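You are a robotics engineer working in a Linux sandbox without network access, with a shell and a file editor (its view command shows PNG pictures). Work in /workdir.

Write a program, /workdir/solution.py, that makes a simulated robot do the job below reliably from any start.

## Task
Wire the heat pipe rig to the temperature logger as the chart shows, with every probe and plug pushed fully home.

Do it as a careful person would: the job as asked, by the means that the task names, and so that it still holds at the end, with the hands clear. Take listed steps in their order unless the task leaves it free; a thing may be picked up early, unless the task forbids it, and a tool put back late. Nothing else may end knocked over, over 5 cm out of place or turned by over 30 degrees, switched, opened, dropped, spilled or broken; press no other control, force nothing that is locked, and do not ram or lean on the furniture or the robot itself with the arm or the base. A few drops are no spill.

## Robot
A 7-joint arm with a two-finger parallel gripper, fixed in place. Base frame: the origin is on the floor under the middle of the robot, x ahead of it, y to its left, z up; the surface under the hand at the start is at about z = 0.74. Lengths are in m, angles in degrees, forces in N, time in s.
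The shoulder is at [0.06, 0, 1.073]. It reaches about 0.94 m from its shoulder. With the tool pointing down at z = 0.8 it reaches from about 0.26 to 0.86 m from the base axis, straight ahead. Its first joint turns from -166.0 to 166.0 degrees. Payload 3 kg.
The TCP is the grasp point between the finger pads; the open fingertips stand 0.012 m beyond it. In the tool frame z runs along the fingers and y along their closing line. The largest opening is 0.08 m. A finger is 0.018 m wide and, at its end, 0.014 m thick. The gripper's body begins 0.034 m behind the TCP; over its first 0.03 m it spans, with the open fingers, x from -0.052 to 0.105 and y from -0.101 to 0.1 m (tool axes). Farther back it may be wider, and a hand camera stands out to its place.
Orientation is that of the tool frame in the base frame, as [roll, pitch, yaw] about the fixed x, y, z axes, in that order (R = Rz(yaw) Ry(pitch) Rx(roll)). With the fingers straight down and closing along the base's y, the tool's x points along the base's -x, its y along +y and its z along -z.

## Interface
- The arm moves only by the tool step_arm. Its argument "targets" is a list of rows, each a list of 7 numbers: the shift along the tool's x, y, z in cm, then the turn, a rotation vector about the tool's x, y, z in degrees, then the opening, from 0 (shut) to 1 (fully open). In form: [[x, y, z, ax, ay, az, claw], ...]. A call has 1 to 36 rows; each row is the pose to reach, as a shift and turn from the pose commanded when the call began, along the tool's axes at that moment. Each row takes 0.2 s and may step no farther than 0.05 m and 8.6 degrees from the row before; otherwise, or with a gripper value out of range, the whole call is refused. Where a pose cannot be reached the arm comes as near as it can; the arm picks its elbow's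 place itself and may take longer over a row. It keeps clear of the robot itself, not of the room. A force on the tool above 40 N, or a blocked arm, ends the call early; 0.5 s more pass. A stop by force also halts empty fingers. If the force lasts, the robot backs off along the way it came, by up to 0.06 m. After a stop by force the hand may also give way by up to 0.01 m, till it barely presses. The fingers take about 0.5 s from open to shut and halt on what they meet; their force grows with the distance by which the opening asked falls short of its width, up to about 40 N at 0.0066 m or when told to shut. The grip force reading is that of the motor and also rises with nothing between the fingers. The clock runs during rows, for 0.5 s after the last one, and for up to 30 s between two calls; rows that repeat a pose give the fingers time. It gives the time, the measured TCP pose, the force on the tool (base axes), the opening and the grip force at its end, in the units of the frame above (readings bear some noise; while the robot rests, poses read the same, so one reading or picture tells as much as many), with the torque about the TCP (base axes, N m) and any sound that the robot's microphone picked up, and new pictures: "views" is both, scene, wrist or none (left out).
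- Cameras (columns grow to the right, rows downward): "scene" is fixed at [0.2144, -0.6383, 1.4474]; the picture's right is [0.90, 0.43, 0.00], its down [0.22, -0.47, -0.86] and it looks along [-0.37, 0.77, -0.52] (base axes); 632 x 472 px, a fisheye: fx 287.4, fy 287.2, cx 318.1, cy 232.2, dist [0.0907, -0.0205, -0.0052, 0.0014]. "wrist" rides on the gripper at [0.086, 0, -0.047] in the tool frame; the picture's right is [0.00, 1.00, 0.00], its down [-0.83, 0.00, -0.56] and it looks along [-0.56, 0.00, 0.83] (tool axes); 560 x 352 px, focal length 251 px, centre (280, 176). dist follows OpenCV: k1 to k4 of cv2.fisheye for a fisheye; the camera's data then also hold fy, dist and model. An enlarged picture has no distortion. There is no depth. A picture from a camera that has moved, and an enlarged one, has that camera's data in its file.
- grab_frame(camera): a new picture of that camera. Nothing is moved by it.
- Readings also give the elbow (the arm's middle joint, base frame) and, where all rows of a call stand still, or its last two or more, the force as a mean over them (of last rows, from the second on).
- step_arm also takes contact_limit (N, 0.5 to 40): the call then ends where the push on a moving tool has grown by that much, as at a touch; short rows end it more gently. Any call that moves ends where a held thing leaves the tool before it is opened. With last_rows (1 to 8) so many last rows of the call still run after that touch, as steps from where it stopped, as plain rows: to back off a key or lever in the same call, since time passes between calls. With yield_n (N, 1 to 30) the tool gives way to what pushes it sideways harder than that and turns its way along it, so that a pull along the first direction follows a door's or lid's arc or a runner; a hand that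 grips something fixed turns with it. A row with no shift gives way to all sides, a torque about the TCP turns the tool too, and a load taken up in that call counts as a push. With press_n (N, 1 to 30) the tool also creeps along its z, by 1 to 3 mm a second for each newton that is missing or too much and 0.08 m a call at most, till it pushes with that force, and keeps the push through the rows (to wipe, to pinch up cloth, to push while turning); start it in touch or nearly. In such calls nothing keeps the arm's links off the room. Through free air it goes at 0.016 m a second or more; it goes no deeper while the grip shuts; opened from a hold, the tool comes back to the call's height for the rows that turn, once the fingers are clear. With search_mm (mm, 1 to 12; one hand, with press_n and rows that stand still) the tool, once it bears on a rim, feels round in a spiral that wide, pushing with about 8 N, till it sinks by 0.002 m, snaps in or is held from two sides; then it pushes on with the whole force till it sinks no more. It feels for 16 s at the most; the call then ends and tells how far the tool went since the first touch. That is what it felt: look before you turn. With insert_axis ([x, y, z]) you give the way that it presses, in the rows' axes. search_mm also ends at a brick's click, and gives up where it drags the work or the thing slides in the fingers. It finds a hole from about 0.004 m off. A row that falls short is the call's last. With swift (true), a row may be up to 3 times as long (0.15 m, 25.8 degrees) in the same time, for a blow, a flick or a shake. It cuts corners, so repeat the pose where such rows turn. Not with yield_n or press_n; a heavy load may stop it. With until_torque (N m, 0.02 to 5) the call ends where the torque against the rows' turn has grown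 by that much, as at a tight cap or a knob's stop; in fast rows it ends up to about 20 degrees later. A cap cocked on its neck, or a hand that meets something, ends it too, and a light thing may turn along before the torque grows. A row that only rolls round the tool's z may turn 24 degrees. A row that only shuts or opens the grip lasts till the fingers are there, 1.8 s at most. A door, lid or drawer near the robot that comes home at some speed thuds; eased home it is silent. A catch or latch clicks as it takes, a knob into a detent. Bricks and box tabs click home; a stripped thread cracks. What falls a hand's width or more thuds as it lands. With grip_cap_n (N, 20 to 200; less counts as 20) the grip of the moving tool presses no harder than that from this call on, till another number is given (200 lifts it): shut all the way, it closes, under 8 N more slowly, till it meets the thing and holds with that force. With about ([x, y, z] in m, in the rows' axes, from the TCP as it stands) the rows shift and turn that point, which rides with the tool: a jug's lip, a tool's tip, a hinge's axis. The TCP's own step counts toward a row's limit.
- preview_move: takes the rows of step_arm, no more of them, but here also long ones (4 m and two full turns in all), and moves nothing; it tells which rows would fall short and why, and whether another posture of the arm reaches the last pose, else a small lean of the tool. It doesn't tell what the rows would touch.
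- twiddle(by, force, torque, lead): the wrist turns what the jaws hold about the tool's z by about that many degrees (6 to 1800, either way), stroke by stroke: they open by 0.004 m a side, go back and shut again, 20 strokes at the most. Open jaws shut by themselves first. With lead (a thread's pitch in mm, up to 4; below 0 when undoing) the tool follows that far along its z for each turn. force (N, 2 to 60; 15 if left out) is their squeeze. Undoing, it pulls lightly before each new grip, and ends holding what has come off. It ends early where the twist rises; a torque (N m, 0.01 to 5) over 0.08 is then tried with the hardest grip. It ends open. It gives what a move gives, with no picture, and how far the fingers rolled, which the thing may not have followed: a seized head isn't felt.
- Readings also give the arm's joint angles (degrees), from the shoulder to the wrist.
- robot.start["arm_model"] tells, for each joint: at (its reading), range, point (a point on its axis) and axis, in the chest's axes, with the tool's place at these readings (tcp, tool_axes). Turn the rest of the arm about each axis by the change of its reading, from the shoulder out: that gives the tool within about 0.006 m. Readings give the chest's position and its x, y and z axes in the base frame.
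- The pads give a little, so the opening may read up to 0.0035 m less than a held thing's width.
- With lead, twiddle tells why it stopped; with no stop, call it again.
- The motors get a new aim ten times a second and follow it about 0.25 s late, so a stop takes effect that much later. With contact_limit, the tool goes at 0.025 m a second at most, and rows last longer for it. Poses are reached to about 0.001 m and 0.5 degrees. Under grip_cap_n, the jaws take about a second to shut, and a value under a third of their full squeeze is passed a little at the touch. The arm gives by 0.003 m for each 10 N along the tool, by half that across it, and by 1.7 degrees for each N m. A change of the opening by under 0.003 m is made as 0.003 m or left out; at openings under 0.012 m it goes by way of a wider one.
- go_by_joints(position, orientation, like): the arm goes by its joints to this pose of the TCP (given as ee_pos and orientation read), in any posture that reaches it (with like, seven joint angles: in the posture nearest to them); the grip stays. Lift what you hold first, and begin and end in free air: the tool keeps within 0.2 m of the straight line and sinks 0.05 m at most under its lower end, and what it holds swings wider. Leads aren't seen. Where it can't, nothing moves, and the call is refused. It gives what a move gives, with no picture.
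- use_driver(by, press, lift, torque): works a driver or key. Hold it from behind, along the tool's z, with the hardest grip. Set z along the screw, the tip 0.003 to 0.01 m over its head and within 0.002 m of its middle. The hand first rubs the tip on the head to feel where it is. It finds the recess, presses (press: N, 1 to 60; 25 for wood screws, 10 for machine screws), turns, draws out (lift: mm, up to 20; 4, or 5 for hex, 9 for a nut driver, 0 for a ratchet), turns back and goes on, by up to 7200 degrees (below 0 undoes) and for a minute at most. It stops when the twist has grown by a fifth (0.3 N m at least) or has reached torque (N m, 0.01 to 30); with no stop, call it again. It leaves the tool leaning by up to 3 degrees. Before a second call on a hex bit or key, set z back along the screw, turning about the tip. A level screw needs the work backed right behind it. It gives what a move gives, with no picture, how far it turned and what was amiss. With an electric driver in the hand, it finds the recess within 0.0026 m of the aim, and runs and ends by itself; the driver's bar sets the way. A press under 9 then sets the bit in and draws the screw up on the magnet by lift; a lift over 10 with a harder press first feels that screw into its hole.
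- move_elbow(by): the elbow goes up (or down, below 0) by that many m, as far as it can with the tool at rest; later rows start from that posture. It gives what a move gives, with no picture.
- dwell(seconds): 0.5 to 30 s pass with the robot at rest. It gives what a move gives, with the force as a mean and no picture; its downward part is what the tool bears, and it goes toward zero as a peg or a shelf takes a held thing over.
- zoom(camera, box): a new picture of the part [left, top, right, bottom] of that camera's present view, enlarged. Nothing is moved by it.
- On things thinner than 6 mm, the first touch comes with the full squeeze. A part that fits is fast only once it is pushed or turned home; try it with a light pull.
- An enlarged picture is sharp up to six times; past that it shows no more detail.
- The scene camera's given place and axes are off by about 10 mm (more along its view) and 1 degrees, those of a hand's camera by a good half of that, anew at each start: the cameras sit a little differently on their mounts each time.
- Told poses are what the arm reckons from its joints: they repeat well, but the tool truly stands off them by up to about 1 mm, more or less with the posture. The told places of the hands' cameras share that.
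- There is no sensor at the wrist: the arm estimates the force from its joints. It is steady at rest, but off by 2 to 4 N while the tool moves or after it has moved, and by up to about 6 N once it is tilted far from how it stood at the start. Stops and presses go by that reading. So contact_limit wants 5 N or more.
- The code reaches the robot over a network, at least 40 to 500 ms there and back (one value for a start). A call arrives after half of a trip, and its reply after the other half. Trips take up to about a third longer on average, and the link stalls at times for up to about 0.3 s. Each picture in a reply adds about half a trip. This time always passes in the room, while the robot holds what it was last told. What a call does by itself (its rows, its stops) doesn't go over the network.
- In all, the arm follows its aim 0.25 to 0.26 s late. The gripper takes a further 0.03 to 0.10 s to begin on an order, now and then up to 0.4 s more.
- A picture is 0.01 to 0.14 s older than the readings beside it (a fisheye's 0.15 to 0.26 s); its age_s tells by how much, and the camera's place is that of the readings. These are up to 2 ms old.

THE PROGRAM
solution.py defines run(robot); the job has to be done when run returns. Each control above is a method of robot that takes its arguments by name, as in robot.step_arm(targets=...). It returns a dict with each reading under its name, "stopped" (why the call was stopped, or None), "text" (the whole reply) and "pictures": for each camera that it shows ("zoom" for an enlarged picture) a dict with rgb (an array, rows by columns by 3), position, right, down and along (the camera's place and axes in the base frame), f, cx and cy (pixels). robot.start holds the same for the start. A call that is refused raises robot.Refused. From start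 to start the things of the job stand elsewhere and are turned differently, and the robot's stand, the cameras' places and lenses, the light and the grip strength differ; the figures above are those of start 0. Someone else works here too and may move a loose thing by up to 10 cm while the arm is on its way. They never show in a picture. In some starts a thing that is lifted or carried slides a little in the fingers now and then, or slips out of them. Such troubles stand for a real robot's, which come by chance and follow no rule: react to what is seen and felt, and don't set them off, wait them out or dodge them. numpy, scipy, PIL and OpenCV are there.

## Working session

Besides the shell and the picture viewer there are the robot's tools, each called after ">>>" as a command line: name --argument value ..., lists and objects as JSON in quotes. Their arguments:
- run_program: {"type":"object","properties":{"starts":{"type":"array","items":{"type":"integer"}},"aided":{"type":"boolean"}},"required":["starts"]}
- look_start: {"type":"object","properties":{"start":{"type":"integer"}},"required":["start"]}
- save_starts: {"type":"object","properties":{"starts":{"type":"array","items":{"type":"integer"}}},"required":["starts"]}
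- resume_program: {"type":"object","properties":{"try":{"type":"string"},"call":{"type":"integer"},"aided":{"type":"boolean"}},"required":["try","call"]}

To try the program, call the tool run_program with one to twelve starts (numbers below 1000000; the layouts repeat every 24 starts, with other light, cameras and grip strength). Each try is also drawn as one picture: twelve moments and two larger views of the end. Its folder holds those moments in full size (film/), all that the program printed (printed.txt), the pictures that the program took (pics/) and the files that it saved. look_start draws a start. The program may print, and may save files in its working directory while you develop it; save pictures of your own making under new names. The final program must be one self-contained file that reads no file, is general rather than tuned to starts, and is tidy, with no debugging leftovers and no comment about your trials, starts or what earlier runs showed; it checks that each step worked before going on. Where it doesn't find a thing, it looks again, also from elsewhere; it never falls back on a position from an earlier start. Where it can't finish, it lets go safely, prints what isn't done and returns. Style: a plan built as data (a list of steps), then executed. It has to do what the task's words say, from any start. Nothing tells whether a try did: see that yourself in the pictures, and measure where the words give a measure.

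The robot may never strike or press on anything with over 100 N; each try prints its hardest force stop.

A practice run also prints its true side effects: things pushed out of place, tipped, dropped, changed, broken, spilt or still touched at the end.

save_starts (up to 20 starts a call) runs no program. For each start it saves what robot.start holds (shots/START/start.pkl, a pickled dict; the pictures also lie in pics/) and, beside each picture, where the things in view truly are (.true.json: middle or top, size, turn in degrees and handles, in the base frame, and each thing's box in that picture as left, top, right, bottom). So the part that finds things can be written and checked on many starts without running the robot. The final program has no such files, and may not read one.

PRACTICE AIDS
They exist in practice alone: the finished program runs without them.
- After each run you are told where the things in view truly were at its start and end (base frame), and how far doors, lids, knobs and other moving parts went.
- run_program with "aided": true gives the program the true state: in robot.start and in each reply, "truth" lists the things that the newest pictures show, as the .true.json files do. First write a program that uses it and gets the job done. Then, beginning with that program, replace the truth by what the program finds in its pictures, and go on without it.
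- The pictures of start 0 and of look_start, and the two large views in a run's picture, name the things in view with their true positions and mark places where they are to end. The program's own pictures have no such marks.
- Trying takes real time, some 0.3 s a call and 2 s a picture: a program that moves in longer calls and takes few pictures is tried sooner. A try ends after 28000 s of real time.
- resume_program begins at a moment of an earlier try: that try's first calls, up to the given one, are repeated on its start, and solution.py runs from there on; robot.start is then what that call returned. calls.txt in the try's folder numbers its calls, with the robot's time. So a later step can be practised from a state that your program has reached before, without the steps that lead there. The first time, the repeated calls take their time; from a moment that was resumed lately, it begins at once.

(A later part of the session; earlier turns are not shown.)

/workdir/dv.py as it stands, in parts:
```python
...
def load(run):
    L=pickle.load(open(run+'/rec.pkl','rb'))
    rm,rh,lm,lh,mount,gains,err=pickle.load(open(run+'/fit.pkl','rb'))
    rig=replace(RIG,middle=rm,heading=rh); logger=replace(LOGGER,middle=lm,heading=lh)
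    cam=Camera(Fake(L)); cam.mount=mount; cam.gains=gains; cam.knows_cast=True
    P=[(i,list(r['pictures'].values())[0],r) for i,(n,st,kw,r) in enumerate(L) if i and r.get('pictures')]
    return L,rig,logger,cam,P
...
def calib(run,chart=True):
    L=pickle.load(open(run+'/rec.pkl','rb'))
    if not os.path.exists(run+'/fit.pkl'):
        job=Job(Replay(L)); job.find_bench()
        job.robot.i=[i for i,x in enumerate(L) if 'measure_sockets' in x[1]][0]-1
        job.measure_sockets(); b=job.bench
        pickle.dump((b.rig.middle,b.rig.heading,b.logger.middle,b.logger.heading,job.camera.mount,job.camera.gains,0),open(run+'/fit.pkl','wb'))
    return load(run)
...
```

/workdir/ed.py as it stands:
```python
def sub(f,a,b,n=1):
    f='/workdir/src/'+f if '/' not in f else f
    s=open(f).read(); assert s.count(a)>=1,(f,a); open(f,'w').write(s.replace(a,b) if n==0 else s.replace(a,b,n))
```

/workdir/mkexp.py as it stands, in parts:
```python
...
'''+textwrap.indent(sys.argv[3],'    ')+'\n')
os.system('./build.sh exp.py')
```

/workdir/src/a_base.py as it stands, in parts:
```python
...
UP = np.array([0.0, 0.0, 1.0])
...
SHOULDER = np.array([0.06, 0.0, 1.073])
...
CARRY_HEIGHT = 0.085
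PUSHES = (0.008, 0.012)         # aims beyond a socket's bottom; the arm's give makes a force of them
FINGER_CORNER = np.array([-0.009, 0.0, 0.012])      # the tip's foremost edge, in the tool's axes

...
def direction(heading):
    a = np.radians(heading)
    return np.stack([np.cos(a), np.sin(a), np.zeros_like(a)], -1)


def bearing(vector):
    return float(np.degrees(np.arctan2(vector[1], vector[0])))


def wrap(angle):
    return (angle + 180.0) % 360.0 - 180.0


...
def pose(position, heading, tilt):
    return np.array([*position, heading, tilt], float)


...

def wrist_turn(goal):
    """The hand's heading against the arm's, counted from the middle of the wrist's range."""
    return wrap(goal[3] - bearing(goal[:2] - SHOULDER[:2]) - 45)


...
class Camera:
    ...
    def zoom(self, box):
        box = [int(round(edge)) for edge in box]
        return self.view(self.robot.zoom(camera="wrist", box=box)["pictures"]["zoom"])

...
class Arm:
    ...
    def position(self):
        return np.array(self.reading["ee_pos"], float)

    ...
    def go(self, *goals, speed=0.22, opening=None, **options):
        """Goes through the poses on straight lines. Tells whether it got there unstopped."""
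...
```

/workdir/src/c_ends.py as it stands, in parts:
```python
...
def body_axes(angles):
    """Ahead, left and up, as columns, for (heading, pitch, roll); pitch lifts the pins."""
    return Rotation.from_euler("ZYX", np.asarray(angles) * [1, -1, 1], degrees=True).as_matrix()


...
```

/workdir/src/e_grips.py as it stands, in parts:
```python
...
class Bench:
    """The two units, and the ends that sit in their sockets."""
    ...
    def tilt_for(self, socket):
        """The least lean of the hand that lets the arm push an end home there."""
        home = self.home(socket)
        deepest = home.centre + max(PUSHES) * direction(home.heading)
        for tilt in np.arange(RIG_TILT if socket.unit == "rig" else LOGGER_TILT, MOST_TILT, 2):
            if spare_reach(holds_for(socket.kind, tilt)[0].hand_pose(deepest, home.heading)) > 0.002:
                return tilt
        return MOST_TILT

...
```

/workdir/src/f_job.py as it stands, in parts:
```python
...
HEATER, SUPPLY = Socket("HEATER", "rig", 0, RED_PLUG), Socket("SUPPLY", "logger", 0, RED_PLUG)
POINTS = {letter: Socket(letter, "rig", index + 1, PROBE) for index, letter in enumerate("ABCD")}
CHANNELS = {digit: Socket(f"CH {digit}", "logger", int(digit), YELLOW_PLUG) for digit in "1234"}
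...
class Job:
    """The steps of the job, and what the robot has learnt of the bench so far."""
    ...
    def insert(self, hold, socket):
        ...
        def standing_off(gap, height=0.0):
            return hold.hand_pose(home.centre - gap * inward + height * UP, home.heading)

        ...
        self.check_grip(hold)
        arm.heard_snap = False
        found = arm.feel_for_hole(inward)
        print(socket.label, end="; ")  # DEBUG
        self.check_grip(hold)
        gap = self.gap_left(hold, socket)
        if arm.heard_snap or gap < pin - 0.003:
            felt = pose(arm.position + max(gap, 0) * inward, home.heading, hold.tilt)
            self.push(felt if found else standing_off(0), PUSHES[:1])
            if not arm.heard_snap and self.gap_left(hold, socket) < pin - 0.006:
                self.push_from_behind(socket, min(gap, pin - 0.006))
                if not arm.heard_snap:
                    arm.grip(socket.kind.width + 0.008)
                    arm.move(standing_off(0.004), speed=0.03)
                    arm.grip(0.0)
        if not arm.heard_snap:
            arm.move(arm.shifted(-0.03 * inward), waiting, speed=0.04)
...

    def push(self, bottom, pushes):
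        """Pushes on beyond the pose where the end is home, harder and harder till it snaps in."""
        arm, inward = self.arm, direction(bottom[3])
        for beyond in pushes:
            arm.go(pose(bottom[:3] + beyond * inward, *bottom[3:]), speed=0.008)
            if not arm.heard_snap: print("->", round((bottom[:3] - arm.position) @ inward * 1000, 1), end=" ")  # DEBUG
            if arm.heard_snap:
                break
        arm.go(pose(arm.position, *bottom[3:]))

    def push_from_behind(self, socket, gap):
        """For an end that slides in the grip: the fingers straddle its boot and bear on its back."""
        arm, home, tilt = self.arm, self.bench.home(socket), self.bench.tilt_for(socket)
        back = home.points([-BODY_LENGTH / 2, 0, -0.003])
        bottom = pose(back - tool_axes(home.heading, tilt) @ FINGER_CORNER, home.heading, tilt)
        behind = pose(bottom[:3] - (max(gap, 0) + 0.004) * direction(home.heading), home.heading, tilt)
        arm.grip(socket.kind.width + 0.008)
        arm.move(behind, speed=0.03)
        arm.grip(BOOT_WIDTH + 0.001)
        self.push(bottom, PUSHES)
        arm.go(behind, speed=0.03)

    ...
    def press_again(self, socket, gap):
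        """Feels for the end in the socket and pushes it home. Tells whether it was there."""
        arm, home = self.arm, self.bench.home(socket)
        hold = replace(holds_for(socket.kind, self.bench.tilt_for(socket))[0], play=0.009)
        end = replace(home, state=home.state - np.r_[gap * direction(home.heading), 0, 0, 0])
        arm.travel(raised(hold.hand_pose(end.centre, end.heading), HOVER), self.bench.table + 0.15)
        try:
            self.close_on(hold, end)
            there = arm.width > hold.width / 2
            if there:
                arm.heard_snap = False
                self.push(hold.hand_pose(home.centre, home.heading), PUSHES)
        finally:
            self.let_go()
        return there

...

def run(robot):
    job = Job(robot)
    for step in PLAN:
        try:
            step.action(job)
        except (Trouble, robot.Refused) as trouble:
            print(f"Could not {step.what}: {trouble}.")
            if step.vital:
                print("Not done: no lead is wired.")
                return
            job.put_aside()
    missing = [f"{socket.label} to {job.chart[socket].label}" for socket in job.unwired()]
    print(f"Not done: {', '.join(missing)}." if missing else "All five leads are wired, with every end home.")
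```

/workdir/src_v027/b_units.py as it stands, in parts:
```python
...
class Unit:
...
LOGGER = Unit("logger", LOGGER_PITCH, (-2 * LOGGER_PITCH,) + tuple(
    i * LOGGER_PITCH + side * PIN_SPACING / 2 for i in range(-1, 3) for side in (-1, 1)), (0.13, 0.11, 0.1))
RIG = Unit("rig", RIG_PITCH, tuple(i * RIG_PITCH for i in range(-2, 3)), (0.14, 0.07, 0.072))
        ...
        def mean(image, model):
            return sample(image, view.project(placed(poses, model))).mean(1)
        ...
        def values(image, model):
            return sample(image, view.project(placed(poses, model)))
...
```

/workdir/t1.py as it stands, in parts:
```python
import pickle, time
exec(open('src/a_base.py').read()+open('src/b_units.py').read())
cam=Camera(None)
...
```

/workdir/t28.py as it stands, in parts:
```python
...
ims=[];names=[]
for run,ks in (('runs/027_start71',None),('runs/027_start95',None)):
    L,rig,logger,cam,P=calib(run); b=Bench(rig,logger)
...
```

```bash
cd /workdir && cat > t31.py <<'E'
"""collect loaded pushes: deflection against force"""
from dv import *
rows=[]
for f in sorted(glob.glob('runs/02[67]_*/rec.pkl')+glob.glob('runs/03[01]_*/rec.pkl')):
    L=pickle.load(open(f,'rb'))
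    for i,(n,st,kw,r) in enumerate(L):
        if n=='step_arm' and 'push' in st and 'feel_for_hole' in L[i-1][1] and not r['stopped'] and L[i-1][3]['stopped']:
            p=L[i-1][3]; R=Rotation.from_euler('xyz',p['orientation'],degrees=True).as_matrix()
            aim=np.array(p['ee_pos'])+R@np.array(kw['targets'][-1][:3])/100
            Ra=R@Rotation.from_rotvec(kw['targets'][-1][3:6],degrees=True).as_matrix()
            heading=bearing(Ra[:,1])-90
            rows.append(dict(run=f[5:-8],i=i,aim=aim,pos=np.array(r['ee_pos']),F=np.array(r['contact_force']),T=np.array(r['ft_torque']),heading=heading,Ra=Ra,J=r['joint angles'],snap=bool(r.get('heard') or p.get('heard')),model=L[0][3]['arm_model'],F0=np.array(L[i-2][3]['contact_force']),
               Rm=Rotation.from_euler('xyz',r['orientation'],degrees=True).as_matrix(),chest=np.array(r['chest position'])))
    del L
pickle.dump(rows,open('v/push.pkl','wb')); print(len(rows))
E
python3 t31.py; cat > t32.py <<'E'
from dv import *
np.set_printoptions(suppress=True,linewidth=170)
R=pickle.load(open('v/push.pkl','rb'))
X=[];Y=[];G=[]
for d in R:
    A=body_axes([d['heading'],0,0]); phi=wrap(bearing(d['aim'][:2]-SHOULDER[:2])-d['heading'])
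    G.append([phi,np.linalg.norm(d['aim'][:2]-SHOULDER[:2]),np.degrees(np.arccos(-d['Ra'][2,2])),*(d['F']@A),*((d['pos']-d['aim'])@A*1000),d['snap']])
G=np.array(G)
for lo,hi in((-90,-45),(-45,-30),(-30,-15),(-15,0),(0,15),(15,40)):
  for t0,t1 in((0,10),(10,40)):
    m=(G[:,0]>=lo)&(G[:,0]<hi)&(G[:,2]>t0)&(G[:,2]<t1)
    if m.sum(): print(m.sum(),np.round(G[m].mean(0),2),np.round(G[m].std(0)[3:9],1))
# in the arm's plane
F=[];D=[]
for d in R:
    A=body_axes([bearing(d['aim'][:2]-SHOULDER[:2]),0,0]); F.append(d['F']@A); D.append((d['pos']-d['aim'])@A*1000)
F=np.array(F);D=np.array(D); C=np.linalg.lstsq(F,D,rcond=None)[0].T; print(np.round(C,3),np.round((D-F@C.T).std(0),2))
print(R[0]['model'])
E
python3 t32.py | cut -c1-900
```

```text
244
65 [-34.68   0.79  23.28 -24.84   8.     4.22  -7.7   -0.17  -0.43   0.97] [3.6 2.6 1.5 1.1 0.3 0.3]
8 [-18.05   0.67   5.   -25.1    3.96   6.38  -8.14  -0.06  -0.41   1.  ] [3.6 1.7 1.1 0.9 0.2 0.4]
54 [-25.46   0.74  23.   -24.91   5.41   5.15  -7.79  -0.19  -0.41   0.94] [3.4 1.7 1.5 1.  0.3 0.5]
83 [ -7.05   0.67   5.   -27.28   1.75   7.27  -8.07   0.03  -0.47   0.94] [4.3 1.5 1.9 1.1 0.2 0.3]
1 [-10.79   0.62  23.   -26.72   1.35   6.1   -9.02   0.07   0.     0.  ] [0. 0. 0. 0. 0. 0.]
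33 [  5.07   0.67   5.   -26.87  -0.54   7.14  -7.89  -0.01  -0.48   1.  ] [4.3 1.3 1.8 1.  0.2 0.4]
[[ 0.252 -0.047 -0.142]
 [ 0.041  0.48   0.096]
 [ 0.027 -0.007  0.041]] [0.76 0.69 0.37]
{'at': [63.45, -7.54, 0.23, 132.04, 0.05, 55.39, 63.68], 'range': [[-164.0, 164.0], [-99.0, 99.0], [-164.0, 164.0], [6.0, 174.0], [-164.0, 164.0], [-33.0, 179.0], [-209.0, 119.0]], 'point': [[0.06, 0.0, 0.0], [0.06, 0.0, 0.0], [0.0415, -0.0371, 0.3133], [0.0777, 0.0362, 0.3241], [0.2389, 0.3617, 0.1746], [0.2389, 0.3617, 0.1746], [0.278, 0.4408, 0.0678]], 'axis': [[0.0, 0.0, 1.0], [-0.8945, 0.4471, 0.0], [-0.0587, -0.1174, 0.9913], [-0.8963, 0.4435, -0.0005], [0.3658, 0.7386, -0.5663], [-0.8961, 0.4439, 0.0002], [0.0007, 0.002, -1.0]], 'slides': [False, False, False, False, False, False, False], 'tcp': [0.2781, 0.441, -0.0322], 'tool_axes': [[-1.0, 0.0006, -0.0007], [0.0006, 1.0, 0.002], [0.0007, 0.002, -1.0]]}
```

```bash
cd /workdir && cat > t33.py <<'E'
from dv import *
from scipy.optimize import nnls
np.set_printoptions(suppress=True,linewidth=170)
R=pickle.load(open('v/push.pkl','rb'))
def jac(d):
    m=d['model']; P=np.array(m['point'],float); A=np.array(m['axis'],float); tcp=np.array(m['tcp'],float)
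    for j in range(7):
        r=Rotation.from_rotvec(A[j]*np.radians(d['J'][j]-m['at'][j]))
        o=P[j].copy(); P[j+1:]=r.apply(P[j+1:]-o)+o if j<6 else P[j+1:]; tcp=r.apply(tcp-o)+o
        if j<6: A[j+1:]=r.apply(A[j+1:])
    return np.cross(A,tcp-P).T,A.T,tcp
rows=[];y=[];JJ=[]
for d in R:
    Jv,Jw,tcp=jac(d); JJ.append((Jv,Jw)); tau=Jv.T@d['F']+Jw.T@d['T']
    rot=Rotation.from_matrix(d['Rm']@d['Ra'].T).as_rotvec()
    rows.append(np.c_[np.vstack([Jv*tau,0.05*Jw*tau]),np.r_[d['F'],0,0,0]]); y.append(np.r_[d['pos']-d['aim'],0.05*rot])
X=np.vstack(rows);Y=np.concatenate(y); c,_=nnls(X,Y); print(1/np.maximum(c,1e-9),np.round((Y-X@c).reshape(-1,6).std(0)*1000,2),np.round((Y-X@c).reshape(-1,6).mean(0)*1000,2))
G=[]
for d,(Jv,Jw) in zip(R,JJ):
    A=body_axes([d['heading'],0,0]); phi=wrap(bearing(d['aim'][:2]-SHOULDER[:2])-d['heading'])
    F=-30*A[:,0]; T=np.cross(-0.008*UP,F); tau=Jv.T@F+Jw.T@T
    G.append([phi,np.linalg.norm(d['aim'][:2]-SHOULDER[:2]),np.degrees(np.arccos(-d['Ra'][2,2])),*(-(Jv@(c[:7]*tau)+c[7]*F)@A*1000),*np.degrees(-(Jw@(c[:7]*tau))@A),*(d['T']@A)])
G=np.array(G)
for lo,hi in((-90,-45),(-45,-30),(-30,-15),(-15,0),(0,15),(15,40)):
  for t0,t1 in((0,10),(10,27),(27,40)):
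    m=(G[:,0]>=lo)&(G[:,0]<hi)&(G[:,2]>t0)&(G[:,2]<t1)
    if m.sum(): print(m.sum(),np.round(G[m].mean(0),2),np.round(G[m].std(0)[3:6],1))
E
python3 t33.py
```

```text
[1.61501773e+03 1.00000000e+09 8.96035973e+03 2.89283004e+03 2.07208925e+02 9.65026922e+02 1.92439214e+03 5.00857281e+03] [0.68 0.69 0.47 0.17 0.18 0.18] [-0.05 -0.21  0.05 -0.13  0.24  0.04]
63 [-34.51   0.79  23.    11.34   4.85   1.81  -0.07  -0.34   0.35  -0.05  -0.01   0.1 ] [0.6 0.7 0.2]
2 [-40.24   0.86  32.    12.66   6.8    1.04   0.23  -0.36   0.35  -0.06   0.06   0.12] [0.1 0.  0.1]
8 [-18.05   0.67   5.    10.18   1.92   2.4   -0.12  -0.6    0.14  -0.07   0.09   0.06] [0.1 0.4 0. ]
54 [-25.46   0.74  23.    10.03   3.22   2.25  -0.22  -0.37   0.37  -0.07   0.01   0.08] [0.3 0.6 0.1]
83 [-7.05  0.67  5.    9.69  0.82  2.53 -0.06 -0.64  0.05 -0.04 -0.    0.04] [0.2 0.5 0. ]
1 [-10.79   0.62  23.     9.6    1.09   2.58  -0.31  -0.48   0.46   0.04   0.04   0.02] [0. 0. 0.]
33 [ 5.07  0.67  5.    9.58 -0.5   2.55  0.02 -0.64 -0.05 -0.05 -0.09  0.  ] [0.2 0.3 0. ]
```

```bash
cd /workdir && python3 - <<'E'
from ed import sub
sub('a_base.py','''PUSHES = (0.008, 0.012)         # aims beyond a socket's bottom; the arm's give makes a force of them
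''','''GRIP_PUSH = 27.0                # in newtons: as much as the grip holds
FIRM_PUSH = 33.0
''')
sub('a_base.py','''def wrist_turn(goal):''','''def give(position, force):
    """How far past this place the arm has to aim for a level push: it yields most to the side, and it sags."""
    radial = direction(bearing(position[:2] - SHOULDER[:2]))
    outward = force @ radial
    return outward * (0.00031 * radial + 0.00008 * UP) + 0.00059 * (force - outward * radial)


def wrist_turn(goal):''')
s=open('src/f_job.py').read()
a=s.index('    def push(self, bottom, pushes):'); b=s.index('    def push_from_behind')
s=s[:a]+'''    def push(self, bottom, force):
        """Pushes straight on toward the pose where the end is home, rocking it if it sticks, and eases off."""
        arm, inward, left = self.arm, direction(bottom[3]), direction(bottom[3] + 90)
        rocking = [0.002 * UP, 0.003 * left, -0.002 * UP, -0.003 * left, 0.002 * UP]
        for sways in ([], [], rocking, rocking):
            snapped, depth = arm.heard_snap, (arm.position - bottom[:3]) @ inward
            aim = bottom[:3] + depth * inward + give(bottom[:3], force * inward)
            if depth > 0.004:       # the end slides in the fingers
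                break
            arm.go(*(pose(aim + sway, *bottom[3:]) for sway in [0, *([] if snapped else sways)]), speed=0.012)
            if not snapped: print("->", round((bottom[:3] - arm.position) @ inward * 1000, 1), np.round(np.array(arm.reading["contact_force"]) @ body_axes([bottom[3], 0, 0])), arm.heard_snap, end=" ")  # DEBUG
            if snapped:
                break
        arm.go(pose(arm.position, *bottom[3:]))

'''+s[b:]
s=s.replace('standing_off(0), PUSHES[:1])','standing_off(0), GRIP_PUSH)').replace('self.push(bottom, PUSHES)','self.push(bottom, FIRM_PUSH)').replace('home.heading), PUSHES)','home.heading), FIRM_PUSH)')
open('src/f_job.py','w').write(s)
sub('e_grips.py','deepest = home.centre + max(PUSHES) * direction(home.heading)','deepest = home.centre + give(home.centre, FIRM_PUSH * direction(home.heading))')
E
grep -n PUSHES src/*.py
cat > mkpush.py <<'E'
"""an experiment that works for any start: calibrations are embedded and chosen by the hand's place"""
import pickle,os,sys
from dv import *
cases=[('031_start49',106),('031_start49',203),('031_start49',288),('031_start54',298),('030_start32',314),('027_start95',254),('027_start44',189),('031_start49',337),('031_start49',505),('031_start49',554)]
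rows=[]
for run,k in cases:
    L,rig,logger,cam,P=calib('runs/'+run); rows.append((L[k][3]['t'],rig.middle.tolist(),float(rig.heading),logger.middle.tolist(),float(logger.heading),round(L[k-1][3]['orientation'][1]),(np.array(L[k-1][3]['ee_pos'])).tolist()))
open('exp.py','w').write(f'''

def run(robot):
    t, rm, rh, lm, lh, tilt, before = min({rows!r}, key=lambda row: abs(row[0] - robot.start["t"]))
    robot.start["pictures"] = {{"wrist": None}}
    job = Job(robot); arm = job.arm; arm.opening = 0.0
    bench = job.bench = Bench(replace(RIG, middle=np.array(rm), heading=rh), replace(LOGGER, middle=np.array(lm), heading=lh))
    socket = min([HEATER, SUPPLY, *POINTS.values(), *CHANNELS.values()], key=lambda s: np.linalg.norm(bench.home(s).centre - arm.position))
    home = bench.home(socket); inward = direction(home.heading)
    bottom = np.array(before) + (socket.kind.pin + 0.006) * inward
    gap = (bottom - arm.position) @ inward
    print(socket.label, round(gap * 1000, 1))
'''+open('expbody.py').read())
os.system('./build.sh exp.py')
E
cat > expbody.py <<'E'
    job.push(pose(arm.position + gap * inward, home.heading, tilt), GRIP_PUSH)
    print(arm.heard_snap)
E
python3 mkpush.py
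```

```text
1776 solution.py
```

>>> resume_program --try "031_start49" --call 106

```text
start 49: the program ran to its end; ended at 184 s after 5 calls; force stops 0; side effects: wire lead1 b is still touched; picture: runs/032_start49/film.png
truly, at the start (base frame, m): heater lead middle [0.569, 0.28, 0.743]; red plug middle [0.395, 0.473, 0.748], turned 42.0 degrees; red plug middle [0.743, 0.087, 0.748], turned -138.0 degrees; thermocouple lead middle [0.661, 0.108, 0.743]; steel probe middle [0.467, 0.284, 0.748], turned 48.0 degrees; yellow plug middle [0.854, -0.069, 0.748], turned -132.0 degrees; thermocouple lead middle [0.57, 0.149, 0.743]; steel probe middle [0.402, 0.349, 0.748], turned 40.0 degrees; yellow plug middle [0.739, -0.052, 0.748], turned -140.0 degrees; thermocouple lead middle [0.564, 0.076, 0.743]; steel probe middle [0.397, 0.278, 0.748], turned 40.0 degrees; yellow plug middle [0.739, -0.118, 0.748], turned -137.0 degrees; thermocouple lead middle [0.474, 0.136, 0.743]; steel probe middle [0.311, 0.341, 0.748], turned 39.0 degrees; yellow plug middle [0.637, -0.069, 0.748], turned -141.0 degrees
truly, at the end (base frame, m): heater lead middle [0.505, 0.069, 0.743]; red plug middle [0.335, 0.266, 0.748], turned 47.0 degrees; red plug middle [0.674, -0.128, 0.748], turned -135.0 degrees; thermocouple lead middle [0.614, 0.192, 0.755]; yellow plug middle [0.81, 0.103, 0.78], turned -45.0 degrees; thermocouple lead middle [0.57, 0.149, 0.743]; steel probe middle [0.402, 0.349, 0.748], turned 40.0 degrees; yellow plug middle [0.739, -0.052, 0.748], turned -140.0 degrees; thermocouple lead middle [0.564, 0.076, 0.743]; steel probe middle [0.397, 0.278, 0.748], turned 40.0 degrees; yellow plug middle [0.739, -0.118, 0.748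], turned -137.0 degrees; thermocouple lead middle [0.474, 0.136, 0.743]; steel probe middle [0.311, 0.341, 0.748], turned 39.0 degrees; yellow plug middle [0.637, -0.069, 0.748], turned -141.0 degrees; wiring chart middle [0.876, 0.385, 0.918], turned -45.0 degrees; thermocouple wire spool middle [1.209, 0.135, 0.76], turned -30.0 degrees
CH 2 6.3
-> 6.3 [-26.   1.   1.] False -> 6.1 [-26.   0.   0.] False -> 5.8 [-25.   0.  -2.] False -> 5.5 [-25.   1.  -2.] False False
```

>>> resume_program --try "031_start49" --call 203

```text
start 49: the program ran to its end; ended at 359 s after 5 calls; force stops 2, the hardest at 42 N; side effects: wire lead2 a is still touched; picture: runs/033_start49/film.png
truly, at the start (base frame, m): heater lead middle [0.569, 0.28, 0.743]; red plug middle [0.395, 0.473, 0.748], turned 42.0 degrees; red plug middle [0.743, 0.087, 0.748], turned -138.0 degrees; thermocouple lead middle [0.661, 0.108, 0.743]; steel probe middle [0.467, 0.284, 0.748], turned 48.0 degrees; yellow plug middle [0.854, -0.069, 0.748], turned -132.0 degrees; thermocouple lead middle [0.57, 0.149, 0.743]; steel probe middle [0.402, 0.349, 0.748], turned 40.0 degrees; yellow plug middle [0.739, -0.052, 0.748], turned -140.0 degrees; thermocouple lead middle [0.564, 0.076, 0.743]; steel probe middle [0.397, 0.278, 0.748], turned 40.0 degrees; yellow plug middle [0.739, -0.118, 0.748], turned -137.0 degrees; thermocouple lead middle [0.474, 0.136, 0.743]; steel probe middle [0.311, 0.341, 0.748], turned 39.0 degrees; yellow plug middle [0.637, -0.069, 0.748], turned -141.0 degrees
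truly, at the end (base frame, m): heater lead middle [0.505, 0.069, 0.743]; red plug middle [0.335, 0.266, 0.748], turned 47.0 degrees; red plug middle [0.674, -0.128, 0.748], turned -135.0 degrees; thermocouple lead middle [0.615, 0.195, 0.756]; steel probe middle [0.532, 0.39, 0.782], turned -45.0 degrees; yellow plug middle [0.814, 0.107, 0.782], turned -45.0 degrees; thermocouple lead middle [0.569, 0.131, 0.75]; steel probe middle [0.57, 0.351, 0.782], turned -45.0 degrees; yellow plug middle [0.726, -0.061, 0.748], turned -131.0 degrees; thermocouple lead middle [0.557, 0.071, 0.743]; steel probe middle [0.395, 0.276, 0.748], turned 28.0 degrees; yellow plug middle [0.739, -0.118, 0.748], turned -137.0 degrees; thermocouple lead middle [0.474, 0.136, 0.743]; steel probe middle [0.311, 0.341, 0.748], turned 39.0 degrees; yellow plug middle [0.637, -0.069, 0.748], turned -141.0 degrees; wiring chart middle [0.876, 0.385, 0.918], turned -45.0 degrees
B 2.7
-> 2.6 [-26.  -2.   5.] False -> 2.6 [-26.  -2.   4.] False -> 2.3 [-24.  -2.   0.] False -> 2.2 [-23.  -2.   0.] False False
```

>>> resume_program --try "031_start54" --call 298

```text
start 54: the program ran to its end; ended at 519 s after 5 calls; force stops 0; side effects: wire lead4 a is still touched; picture: runs/034_start54/film.png
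truly, at the start (base frame, m): heater lead middle [0.716, -0.228, 0.743]; red plug middle [0.691, 0.03, 0.748], turned 5.0 degrees; red plug middle [0.74, -0.487, 0.748], turned -175.0 degrees; thermocouple lead middle [0.644, -0.136, 0.743]; steel probe middle [0.643, 0.126, 0.748], turned 0.0 degrees; yellow plug middle [0.645, -0.398, 0.748], turned -180.0 degrees; thermocouple lead middle [0.583, -0.181, 0.743]; steel probe middle [0.58, 0.081, 0.748], turned 1.0 degrees; yellow plug middle [0.586, -0.443, 0.748], turned -179.0 degrees; thermocouple lead middle [0.544, -0.255, 0.743]; steel probe middle [0.532, 0.006, 0.748], turned 3.0 degrees; yellow plug middle [0.556, -0.517, 0.748], turned -177.0 degrees; thermocouple lead middle [0.496, -0.114, 0.743]; steel probe middle [0.494, 0.148, 0.748], turned 0.0 degrees; yellow plug middle [0.499, -0.376, 0.748], turned -179.0 degrees
truly, at the end (base frame, m): heater lead middle [0.651, -0.071, 0.755]; red plug middle [0.749, 0.105, 0.781], turned -89.0 degrees; red plug middle [0.749, -0.25, 0.781], turned -90.0 degrees; thermocouple lead middle [0.669, -0.15, 0.762]; yellow plug middle [0.752, -0.35, 0.782], turned -90.0 degrees; thermocouple lead middle [0.636, -0.153, 0.756]; steel probe middle [0.752, -0.005, 0.782], turned -90.0 degrees; yellow plug middle [0.752, -0.3, 0.782], turned -90.0 degrees; thermocouple lead middle [0.662, -0.256, 0.764]; steel probe middle [0.752, -0.06, 0.782], turned -89.0 degrees; yellow plug middle [0.752, -0.45, 0.782], turned -90.0 degrees; thermocouple lead middle [0.536, -0.191, 0.75]; steel probe middle [0.749, -0.115, 0.781], turned -89.0 degrees; yellow plug middle [0.501, -0.387, 0.748], turned -151.0 degrees; wiring chart middle [0.987, -0.146, 0.918], turned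 -83.0 degrees
D 6.7
-> 5.7 [-24.   2.   4.] False -> 4.6 [-23.   2.   4.] False -> 2.8 [-20.   1.  -1.] False -> 1.1 [-20.   2.  -1.] False False
```

>>> resume_program --try "030_start32" --call 314

```text
start 32: the program ran to its end; ended at 583 s after 3 calls; force stops 0; side effects: wire lead2 b is still touched; picture: runs/035_start32/film.png
truly, at the start (base frame, m): heater lead middle [0.566, 0.401, 0.743]; red plug middle [0.382, 0.585, 0.748], turned 46.0 degrees; red plug middle [0.734, 0.204, 0.748], turned -143.0 degrees; thermocouple lead middle [0.603, 0.225, 0.743]; steel probe middle [0.413, 0.405, 0.748], turned 47.0 degrees; yellow plug middle [0.794, 0.046, 0.748], turned -133.0 degrees; thermocouple lead middle [0.656, 0.242, 0.743]; steel probe middle [0.485, 0.44, 0.748], turned 39.0 degrees; yellow plug middle [0.843, 0.057, 0.748], turned -137.0 degrees; thermocouple lead middle [0.575, 0.156, 0.743]; steel probe middle [0.382, 0.333, 0.748], turned 47.0 degrees; yellow plug middle [0.767, -0.022, 0.748], turned -133.0 degrees; thermocouple lead middle [0.496, 0.123, 0.743]; steel probe middle [0.322, 0.319, 0.748], turned 42.0 degrees; yellow plug middle [0.67, -0.073, 0.748], turned -138.0 degrees
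truly, at the end (base frame, m): heater lead middle [0.511, 0.34, 0.756]; red plug middle [0.456, 0.534, 0.782], turned -45.0 degrees; red plug middle [0.707, 0.283, 0.782], turned -45.0 degrees; thermocouple lead middle [0.581, 0.299, 0.756]; steel probe middle [0.496, 0.496, 0.782], turned -45.0 degrees; yellow plug middle [0.779, 0.214, 0.782], turned -45.0 degrees; thermocouple lead middle [0.645, 0.225, 0.764]; steel probe middle [0.574, 0.419, 0.782], turned -45.0 degrees; yellow plug middle [0.85, 0.143, 0.781], turned -45.0 degrees; thermocouple lead middle [0.583, 0.26, 0.759]; steel probe middle [0.535, 0.457, 0.782], turned -45.0 degrees; yellow plug middle [0.744, 0.249, 0.782], turned -45.0 degrees; thermocouple lead middle [0.496, 0.123, 0.743]; steel probe middle [0.322, 0.319, 0.748], turned 41.0 degrees; yellow plug middle [0.67, -0.073, 0.748], turned -138.0 degrees; thermocouple wire spool middle [1.174, 0.24, 0.76], turned -30.0 degrees
CH 4 1.3
-> -1.9 [-20.   1.  -2.] True True
```

```bash
cd /workdir && cat > expbody.py <<'E'
    def truth(tag):
        r = robot.grab_frame(camera="wrist"); T = [t for t in r["truth"] if t["name"] == socket.kind.name]
        t = min(T, key=lambda t: np.linalg.norm(np.array(t["centre"]) - home.centre)) if T else None
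        A = body_axes([home.heading, 0, 0])
        print(tag, np.round((arm.position - bottom) @ A * 1000, 1), np.round(np.array(arm.reading["contact_force"]) @ A), np.round(np.array(arm.reading["ft_torque"]) @ A, 2), arm.reading["orientation"][1], t and (np.round((np.array(t["centre"]) - home.centre) @ A * 1000), t["yaw"], t["tilt"], t["foot_top_z"]), arm.heard_snap)
    truth("start")
    v = job.robot.zoom(camera="wrist", box=[200, 100, 360, 260])["pictures"]["zoom"]["rgb"]; cv2.imwrite("z0.png", v[::-1, ::-1, ::-1])
    base = arm.position.copy(); mouth = home.centre + 0.018 * inward
    for dy, dp in ((0, 0), (0, 3), (0, 6), (0, -3), (0, -6), (2, 0), (-2, 0)):
        R = body_axes([home.heading + dy, dp, 0]) @ body_axes([home.heading, 0, 0]).T
        p = base + ((arm.position - base) @ inward) * inward
        p = mouth + R @ (p - mouth)
        arm.go(pose(p + give(p, 27 * inward), home.heading + dy, tilt + dp), speed=0.012)
        truth(f"{dy} {dp}")
        if arm.heard_snap: break
E
python3 mkpush.py
```

```text
1789 solution.py
```

>>> resume_program --try "031_start49" --call 106 --aided true

```text
start 49: the program ran to its end; ended at 183 s after 12 calls; force stops 0; side effects: wire lead1 b is still touched; picture: runs/036_start49/film.png
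truly, at the start (base frame, m): heater lead middle [0.569, 0.28, 0.743]; red plug middle [0.395, 0.473, 0.748], turned 42.0 degrees; red plug middle [0.743, 0.087, 0.748], turned -138.0 degrees; thermocouple lead middle [0.661, 0.108, 0.743]; steel probe middle [0.467, 0.284, 0.748], turned 48.0 degrees; yellow plug middle [0.854, -0.069, 0.748], turned -132.0 degrees; thermocouple lead middle [0.57, 0.149, 0.743]; steel probe middle [0.402, 0.349, 0.748], turned 40.0 degrees; yellow plug middle [0.739, -0.052, 0.748], turned -140.0 degrees; thermocouple lead middle [0.564, 0.076, 0.743]; steel probe middle [0.397, 0.278, 0.748], turned 40.0 degrees; yellow plug middle [0.739, -0.118, 0.748], turned -137.0 degrees; thermocouple lead middle [0.474, 0.136, 0.743]; steel probe middle [0.311, 0.341, 0.748], turned 39.0 degrees; yellow plug middle [0.637, -0.069, 0.748], turned -141.0 degrees
truly, at the end (base frame, m): heater lead middle [0.505, 0.069, 0.743]; red plug middle [0.335, 0.266, 0.748], turned 47.0 degrees; red plug middle [0.674, -0.128, 0.748], turned -135.0 degrees; thermocouple lead middle [0.616, 0.194, 0.758]; yellow plug middle [0.814, 0.107, 0.783], turned -45.0 degrees; thermocouple lead middle [0.57, 0.149, 0.743]; steel probe middle [0.402, 0.349, 0.748], turned 40.0 degrees; yellow plug middle [0.739, -0.052, 0.748], turned -140.0 degrees; thermocouple lead middle [0.564, 0.076, 0.743]; steel probe middle [0.397, 0.278, 0.748], turned 40.0 degrees; yellow plug middle [0.739, -0.118, 0.748], turned -137.0 degrees; thermocouple lead middle [0.474, 0.136, 0.743]; steel probe middle [0.311, 0.341, 0.748], turned 39.0 degrees; yellow plug middle [0.637, -0.069, 0.748], turned -141.0 degrees; wiring chart middle [0.876, 0.385, 0.918], turned -45.0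 degrees; thermocouple wire spool middle [1.209, 0.135, 0.76], turned -30.0 degrees
CH 2 6.3
start [-6.3  0.2 -0.9] [-2. -2. -1.] [-0.13 -0.13  0.07] 21.2 (array([-4.,  2., -0.]), -45.0, 93, [0.771, 0.79]) False
0 0 [-6.3  0.1 -1.4] [-27.   1.   1.] [-0.17  0.23  0.06] 22.4 (array([-4.,  2., -1.]), -45.0, 94, [0.77, 0.79]) False
0 3 [-6.   0.4 -1.4] [-25.  -1.   2.] [0.07 0.24 0.23] 25.4 (array([-4.,  2., -1.]), -45.0, 95, [0.77, 0.79]) False
0 6 [-5.7  0.4 -1.5] [-25.   1.   5.] [-0.17  0.26 -0.08] 28.4 (array([-4.,  2., -1.]), -45.0, 95, [0.77, 0.79]) False
0 -3 [-1.5  0.5  1.9] [-17.  -2.   1.] [-0.02 -0.43 -0.04] 20.4 (array([-1.,  2.,  2.]), -45.0, 87, [0.774, 0.792]) False
0 -6 [2.1 0.4 1.5] [-21.  -2.   0.] [ 0.03 -0.23 -0.18] 16.9 (array([2., 2., 2.]), -45.0, 88, [0.774, 0.792]) True
```

>>> resume_program --try "031_start49" --call 203 --aided true

```text
start 49: the program ran to its end; ended at 360 s after 16 calls; force stops 0; side effects: wire lead2 a is still touched; picture: runs/037_start49/film.png
truly, at the start (base frame, m): heater lead middle [0.569, 0.28, 0.743]; red plug middle [0.395, 0.473, 0.748], turned 42.0 degrees; red plug middle [0.743, 0.087, 0.748], turned -138.0 degrees; thermocouple lead middle [0.661, 0.108, 0.743]; steel probe middle [0.467, 0.284, 0.748], turned 48.0 degrees; yellow plug middle [0.854, -0.069, 0.748], turned -132.0 degrees; thermocouple lead middle [0.57, 0.149, 0.743]; steel probe middle [0.402, 0.349, 0.748], turned 40.0 degrees; yellow plug middle [0.739, -0.052, 0.748], turned -140.0 degrees; thermocouple lead middle [0.564, 0.076, 0.743]; steel probe middle [0.397, 0.278, 0.748], turned 40.0 degrees; yellow plug middle [0.739, -0.118, 0.748], turned -137.0 degrees; thermocouple lead middle [0.474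, 0.136, 0.743]; steel probe middle [0.311, 0.341, 0.748], turned 39.0 degrees; yellow plug middle [0.637, -0.069, 0.748], turned -141.0 degrees
truly, at the end (base frame, m): heater lead middle [0.505, 0.069, 0.743]; red plug middle [0.335, 0.266, 0.748], turned 47.0 degrees; red plug middle [0.674, -0.128, 0.748], turned -135.0 degrees; thermocouple lead middle [0.615, 0.195, 0.756]; steel probe middle [0.532, 0.39, 0.782], turned -45.0 degrees; yellow plug middle [0.814, 0.107, 0.782], turned -45.0 degrees; thermocouple lead middle [0.569, 0.131, 0.75]; steel probe middle [0.57, 0.352, 0.782], turned -46.0 degrees; yellow plug middle [0.726, -0.061, 0.748], turned -131.0 degrees; thermocouple lead middle [0.557, 0.071, 0.743]; steel probe middle [0.395, 0.276, 0.748], turned 28.0 degrees; yellow plug middle [0.739, -0.118, 0.748], turned -137.0 degrees; thermocouple lead middle [0.474, 0.136, 0.743]; steel probe middle [0.311, 0.341, 0.748], turned 39.0 degrees; yellow plug middle [0.637, -0.069, 0.748], turned -141.0 degrees; wiring chart middle [0.876, 0.385, 0.918], turned -45.0 degrees
B 2.7
start [-2.7  0.6  0.5] [-1. -1.  0.] [-0.08 -0.16  0.14] 3.9 (array([2., 2., 1.]), -45.0, 89, [0.774, 0.791]) False
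0 0 [-2.6  0.7  0.3] [-26.  -2.   5.] [-0.11 -0.22  0.15] 4.0 (array([2., 2., 1.]), -45.0, 89, [0.774, 0.79]) False
0 3 [-2.2  0.9 -0.1] [-23.  -1.   6.] [-0.03  0.15  0.08] 6.9 (array([2., 2., 1.]), -45.0, 90, [0.774, 0.79]) False
0 6 [-1.8  0.9 -0.5] [-23.  -1.   7.] [-0.09  0.11  0.09] 9.9 (array([2., 2., 1.]), -45.0, 90, [0.774, 0.79]) False
0 -3 [-0.3  0.8 -0.3] [-19.  -2.  -1.] [-0.08 -0.13 -0.02] 1.4 (array([2., 2., 1.]), -45.0, 90, [0.774, 0.79]) False
0 -6 [ 0.4  0.8 -0.1] [-21.  -1.  -1.] [-0.18 -0.18  0.16] -1.5 (array([2., 2., 1.]), -45.0, 90, [0.774, 0.79]) False
2 0 [ 1.4  0.6 -0.5] [-20.   1.   2.] [-0.11  0.21 -0.2 ] 3.5 (array([2., 1., 1.]), -44.0, 90, [0.774, 0.79]) False
-2 0 [ 1.2  1.4 -0.4] [-24.  -2.   3.] [-0.09  0.15  0.36] 3.8 (array([2., 2., 1.]), -46.0, 90, [0.774, 0.79]) False
```

```bash
cd /workdir && sed -i "s/^cases=\[/cases=[('031_start49',83),/" mkpush.py && cat > expbody.py <<'E'
    A = body_axes([home.heading, 0, 0])
    job.push(pose(arm.position + gap * inward, home.heading, tilt), GRIP_PUSH); print()
    p = arm.position.copy(); out = []
    for f in range(3, 31, 3):
        arm.go(pose(p + give(p, -f * inward), home.heading, tilt), speed=0.01)
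        out.append((round(float((arm.position - p) @ inward * 1000), 1), round(float(np.array(arm.reading["contact_force"]) @ inward)), arm.reading.get("heard") or ""))
        if out[-1][0] < -4: break
    print(out)
    arm.heard_snap = False
    job.push(pose(p, home.heading, tilt), GRIP_PUSH)
E
python3 mkpush.py
```

```text
1784 solution.py
```

>>> resume_program --try "031_start49" --call 83

```text
start 49: the program ran to its end; ended at 158 s after 18 calls; force stops 0; side effects: wire lead1 a is still touched; picture: runs/038_start49/film.png
truly, at the start (base frame, m): heater lead middle [0.569, 0.28, 0.743]; red plug middle [0.395, 0.473, 0.748], turned 42.0 degrees; red plug middle [0.743, 0.087, 0.748], turned -138.0 degrees; thermocouple lead middle [0.661, 0.108, 0.743]; steel probe middle [0.467, 0.284, 0.748], turned 48.0 degrees; yellow plug middle [0.854, -0.069, 0.748], turned -132.0 degrees; thermocouple lead middle [0.57, 0.149, 0.743]; steel probe middle [0.402, 0.349, 0.748], turned 40.0 degrees; yellow plug middle [0.739, -0.052, 0.748], turned -140.0 degrees; thermocouple lead middle [0.564, 0.076, 0.743]; steel probe middle [0.397, 0.278, 0.748], turned 40.0 degrees; yellow plug middle [0.739, -0.118, 0.748], turned -137.0 degrees; thermocouple lead middle [0.474, 0.136, 0.743]; steel probe middle [0.311, 0.341, 0.748], turned 39.0 degrees; yellow plug middle [0.637, -0.069, 0.748], turned -141.0 degrees
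truly, at the end (base frame, m): heater lead middle [0.505, 0.069, 0.743]; red plug middle [0.335, 0.266, 0.748], turned 47.0 degrees; red plug middle [0.674, -0.128, 0.748], turned -135.0 degrees; thermocouple lead middle [0.587, 0.178, 0.749]; steel probe middle [0.529, 0.388, 0.781], turned -45.0 degrees; yellow plug middle [0.771, -0.001, 0.748], turned -126.0 degrees; thermocouple lead middle [0.57, 0.149, 0.743]; steel probe middle [0.402, 0.349, 0.748], turned 40.0 degrees; yellow plug middle [0.739, -0.052, 0.748], turned -140.0 degrees; thermocouple lead middle [0.564, 0.076, 0.743]; steel probe middle [0.397, 0.278, 0.748], turned 40.0 degrees; yellow plug middle [0.739, -0.118, 0.748], turned -137.0 degrees; thermocouple lead middle [0.474, 0.136, 0.743]; steel probe middle [0.311, 0.341, 0.748], turned 39.0 degrees; yellow plug middle [0.637, -0.069, 0.748], turned -141.0 degrees; wiring chart middle [0.876, 0.385, 0.918], turned -45.0 degrees
A 5.4
-> 2.7 [-16.  -2.   1.] True 
[(-0.0, -1, ''), (-0.1, 4, ''), (-0.1, 11, ''), (-0.1, 14, ''), (-0.2, 17, ''), (-0.8, 17, ''), (-1.6, 17, ''), (-2.4, 17, ''), (-3.8, 17, ''), (-8.2, 6, '')]
-> 5.7 [-10.  -1.   6.] False -> 4.9 [-15.  -2.   7.] False -> 4.0 [-13.  -1.   3.] False -> 3.7 [-16.  -1.   2.] False
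```

>>> resume_program --try "031_start49" --call 203

```text
start 49: the program ran to its end; ended at 380 s after 20 calls; force stops 0; side effects: wire lead2 a is still touched; picture: runs/039_start49/film.png
truly, at the start (base frame, m): heater lead middle [0.569, 0.28, 0.743]; red plug middle [0.395, 0.473, 0.748], turned 42.0 degrees; red plug middle [0.743, 0.087, 0.748], turned -138.0 degrees; thermocouple lead middle [0.661, 0.108, 0.743]; steel probe middle [0.467, 0.284, 0.748], turned 48.0 degrees; yellow plug middle [0.854, -0.069, 0.748], turned -132.0 degrees; thermocouple lead middle [0.57, 0.149, 0.743]; steel probe middle [0.402, 0.349, 0.748], turned 40.0 degrees; yellow plug middle [0.739, -0.052, 0.748], turned -140.0 degrees; thermocouple lead middle [0.564, 0.076, 0.743]; steel probe middle [0.397, 0.278, 0.748], turned 40.0 degrees; yellow plug middle [0.739, -0.118, 0.748], turned -137.0 degrees; thermocouple lead middle [0.474, 0.136, 0.743]; steel probe middle [0.311, 0.341, 0.748], turned 39.0 degrees; yellow plug middle [0.637, -0.069, 0.748], turned -141.0 degrees
truly, at the end (base frame, m): heater lead middle [0.505, 0.069, 0.743]; red plug middle [0.335, 0.266, 0.748], turned 47.0 degrees; red plug middle [0.674, -0.128, 0.748], turned -135.0 degrees; thermocouple lead middle [0.615, 0.195, 0.756]; steel probe middle [0.532, 0.39, 0.782], turned -45.0 degrees; yellow plug middle [0.814, 0.107, 0.782], turned -45.0 degrees; thermocouple lead middle [0.569, 0.131, 0.75]; steel probe middle [0.57, 0.351, 0.781], turned -45.0 degrees; yellow plug middle [0.726, -0.061, 0.748], turned -131.0 degrees; thermocouple lead middle [0.557, 0.071, 0.743]; steel probe middle [0.395, 0.276, 0.748], turned 28.0 degrees; yellow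 plug middle [0.739, -0.118, 0.748], turned -137.0 degrees; thermocouple lead middle [0.474, 0.136, 0.743]; steel probe middle [0.311, 0.341, 0.748], turned 39.0 degrees; yellow plug middle [0.637, -0.069, 0.748], turned -141.0 degrees; wiring chart middle [0.876, 0.385, 0.918], turned -45.0 degrees
B 2.7
-> 2.6 [-26.  -2.   4.] False -> 2.5 [-26.  -2.   4.] False -> 2.3 [-24.  -2.   0.] False -> 2.2 [-23.  -2.  -0.] False 
[(0.0, 0, ''), (-0.1, 3, ''), (-0.1, 12, ''), (-0.2, 13, ''), (-0.8, 16, ''), (-0.8, 17, ''), (-2.5, 16, ''), (-3.6, 16, ''), (-3.7, 18, ''), (-8.1, 8, '')]
-> 5.3 [-11.  -2.   2.] False -> 4.2 [-17.  -2.   4.] False -> 2.5 [-13.  -2.  -1.] False -> 1.0 [-14.  -1.  -0.] False
```

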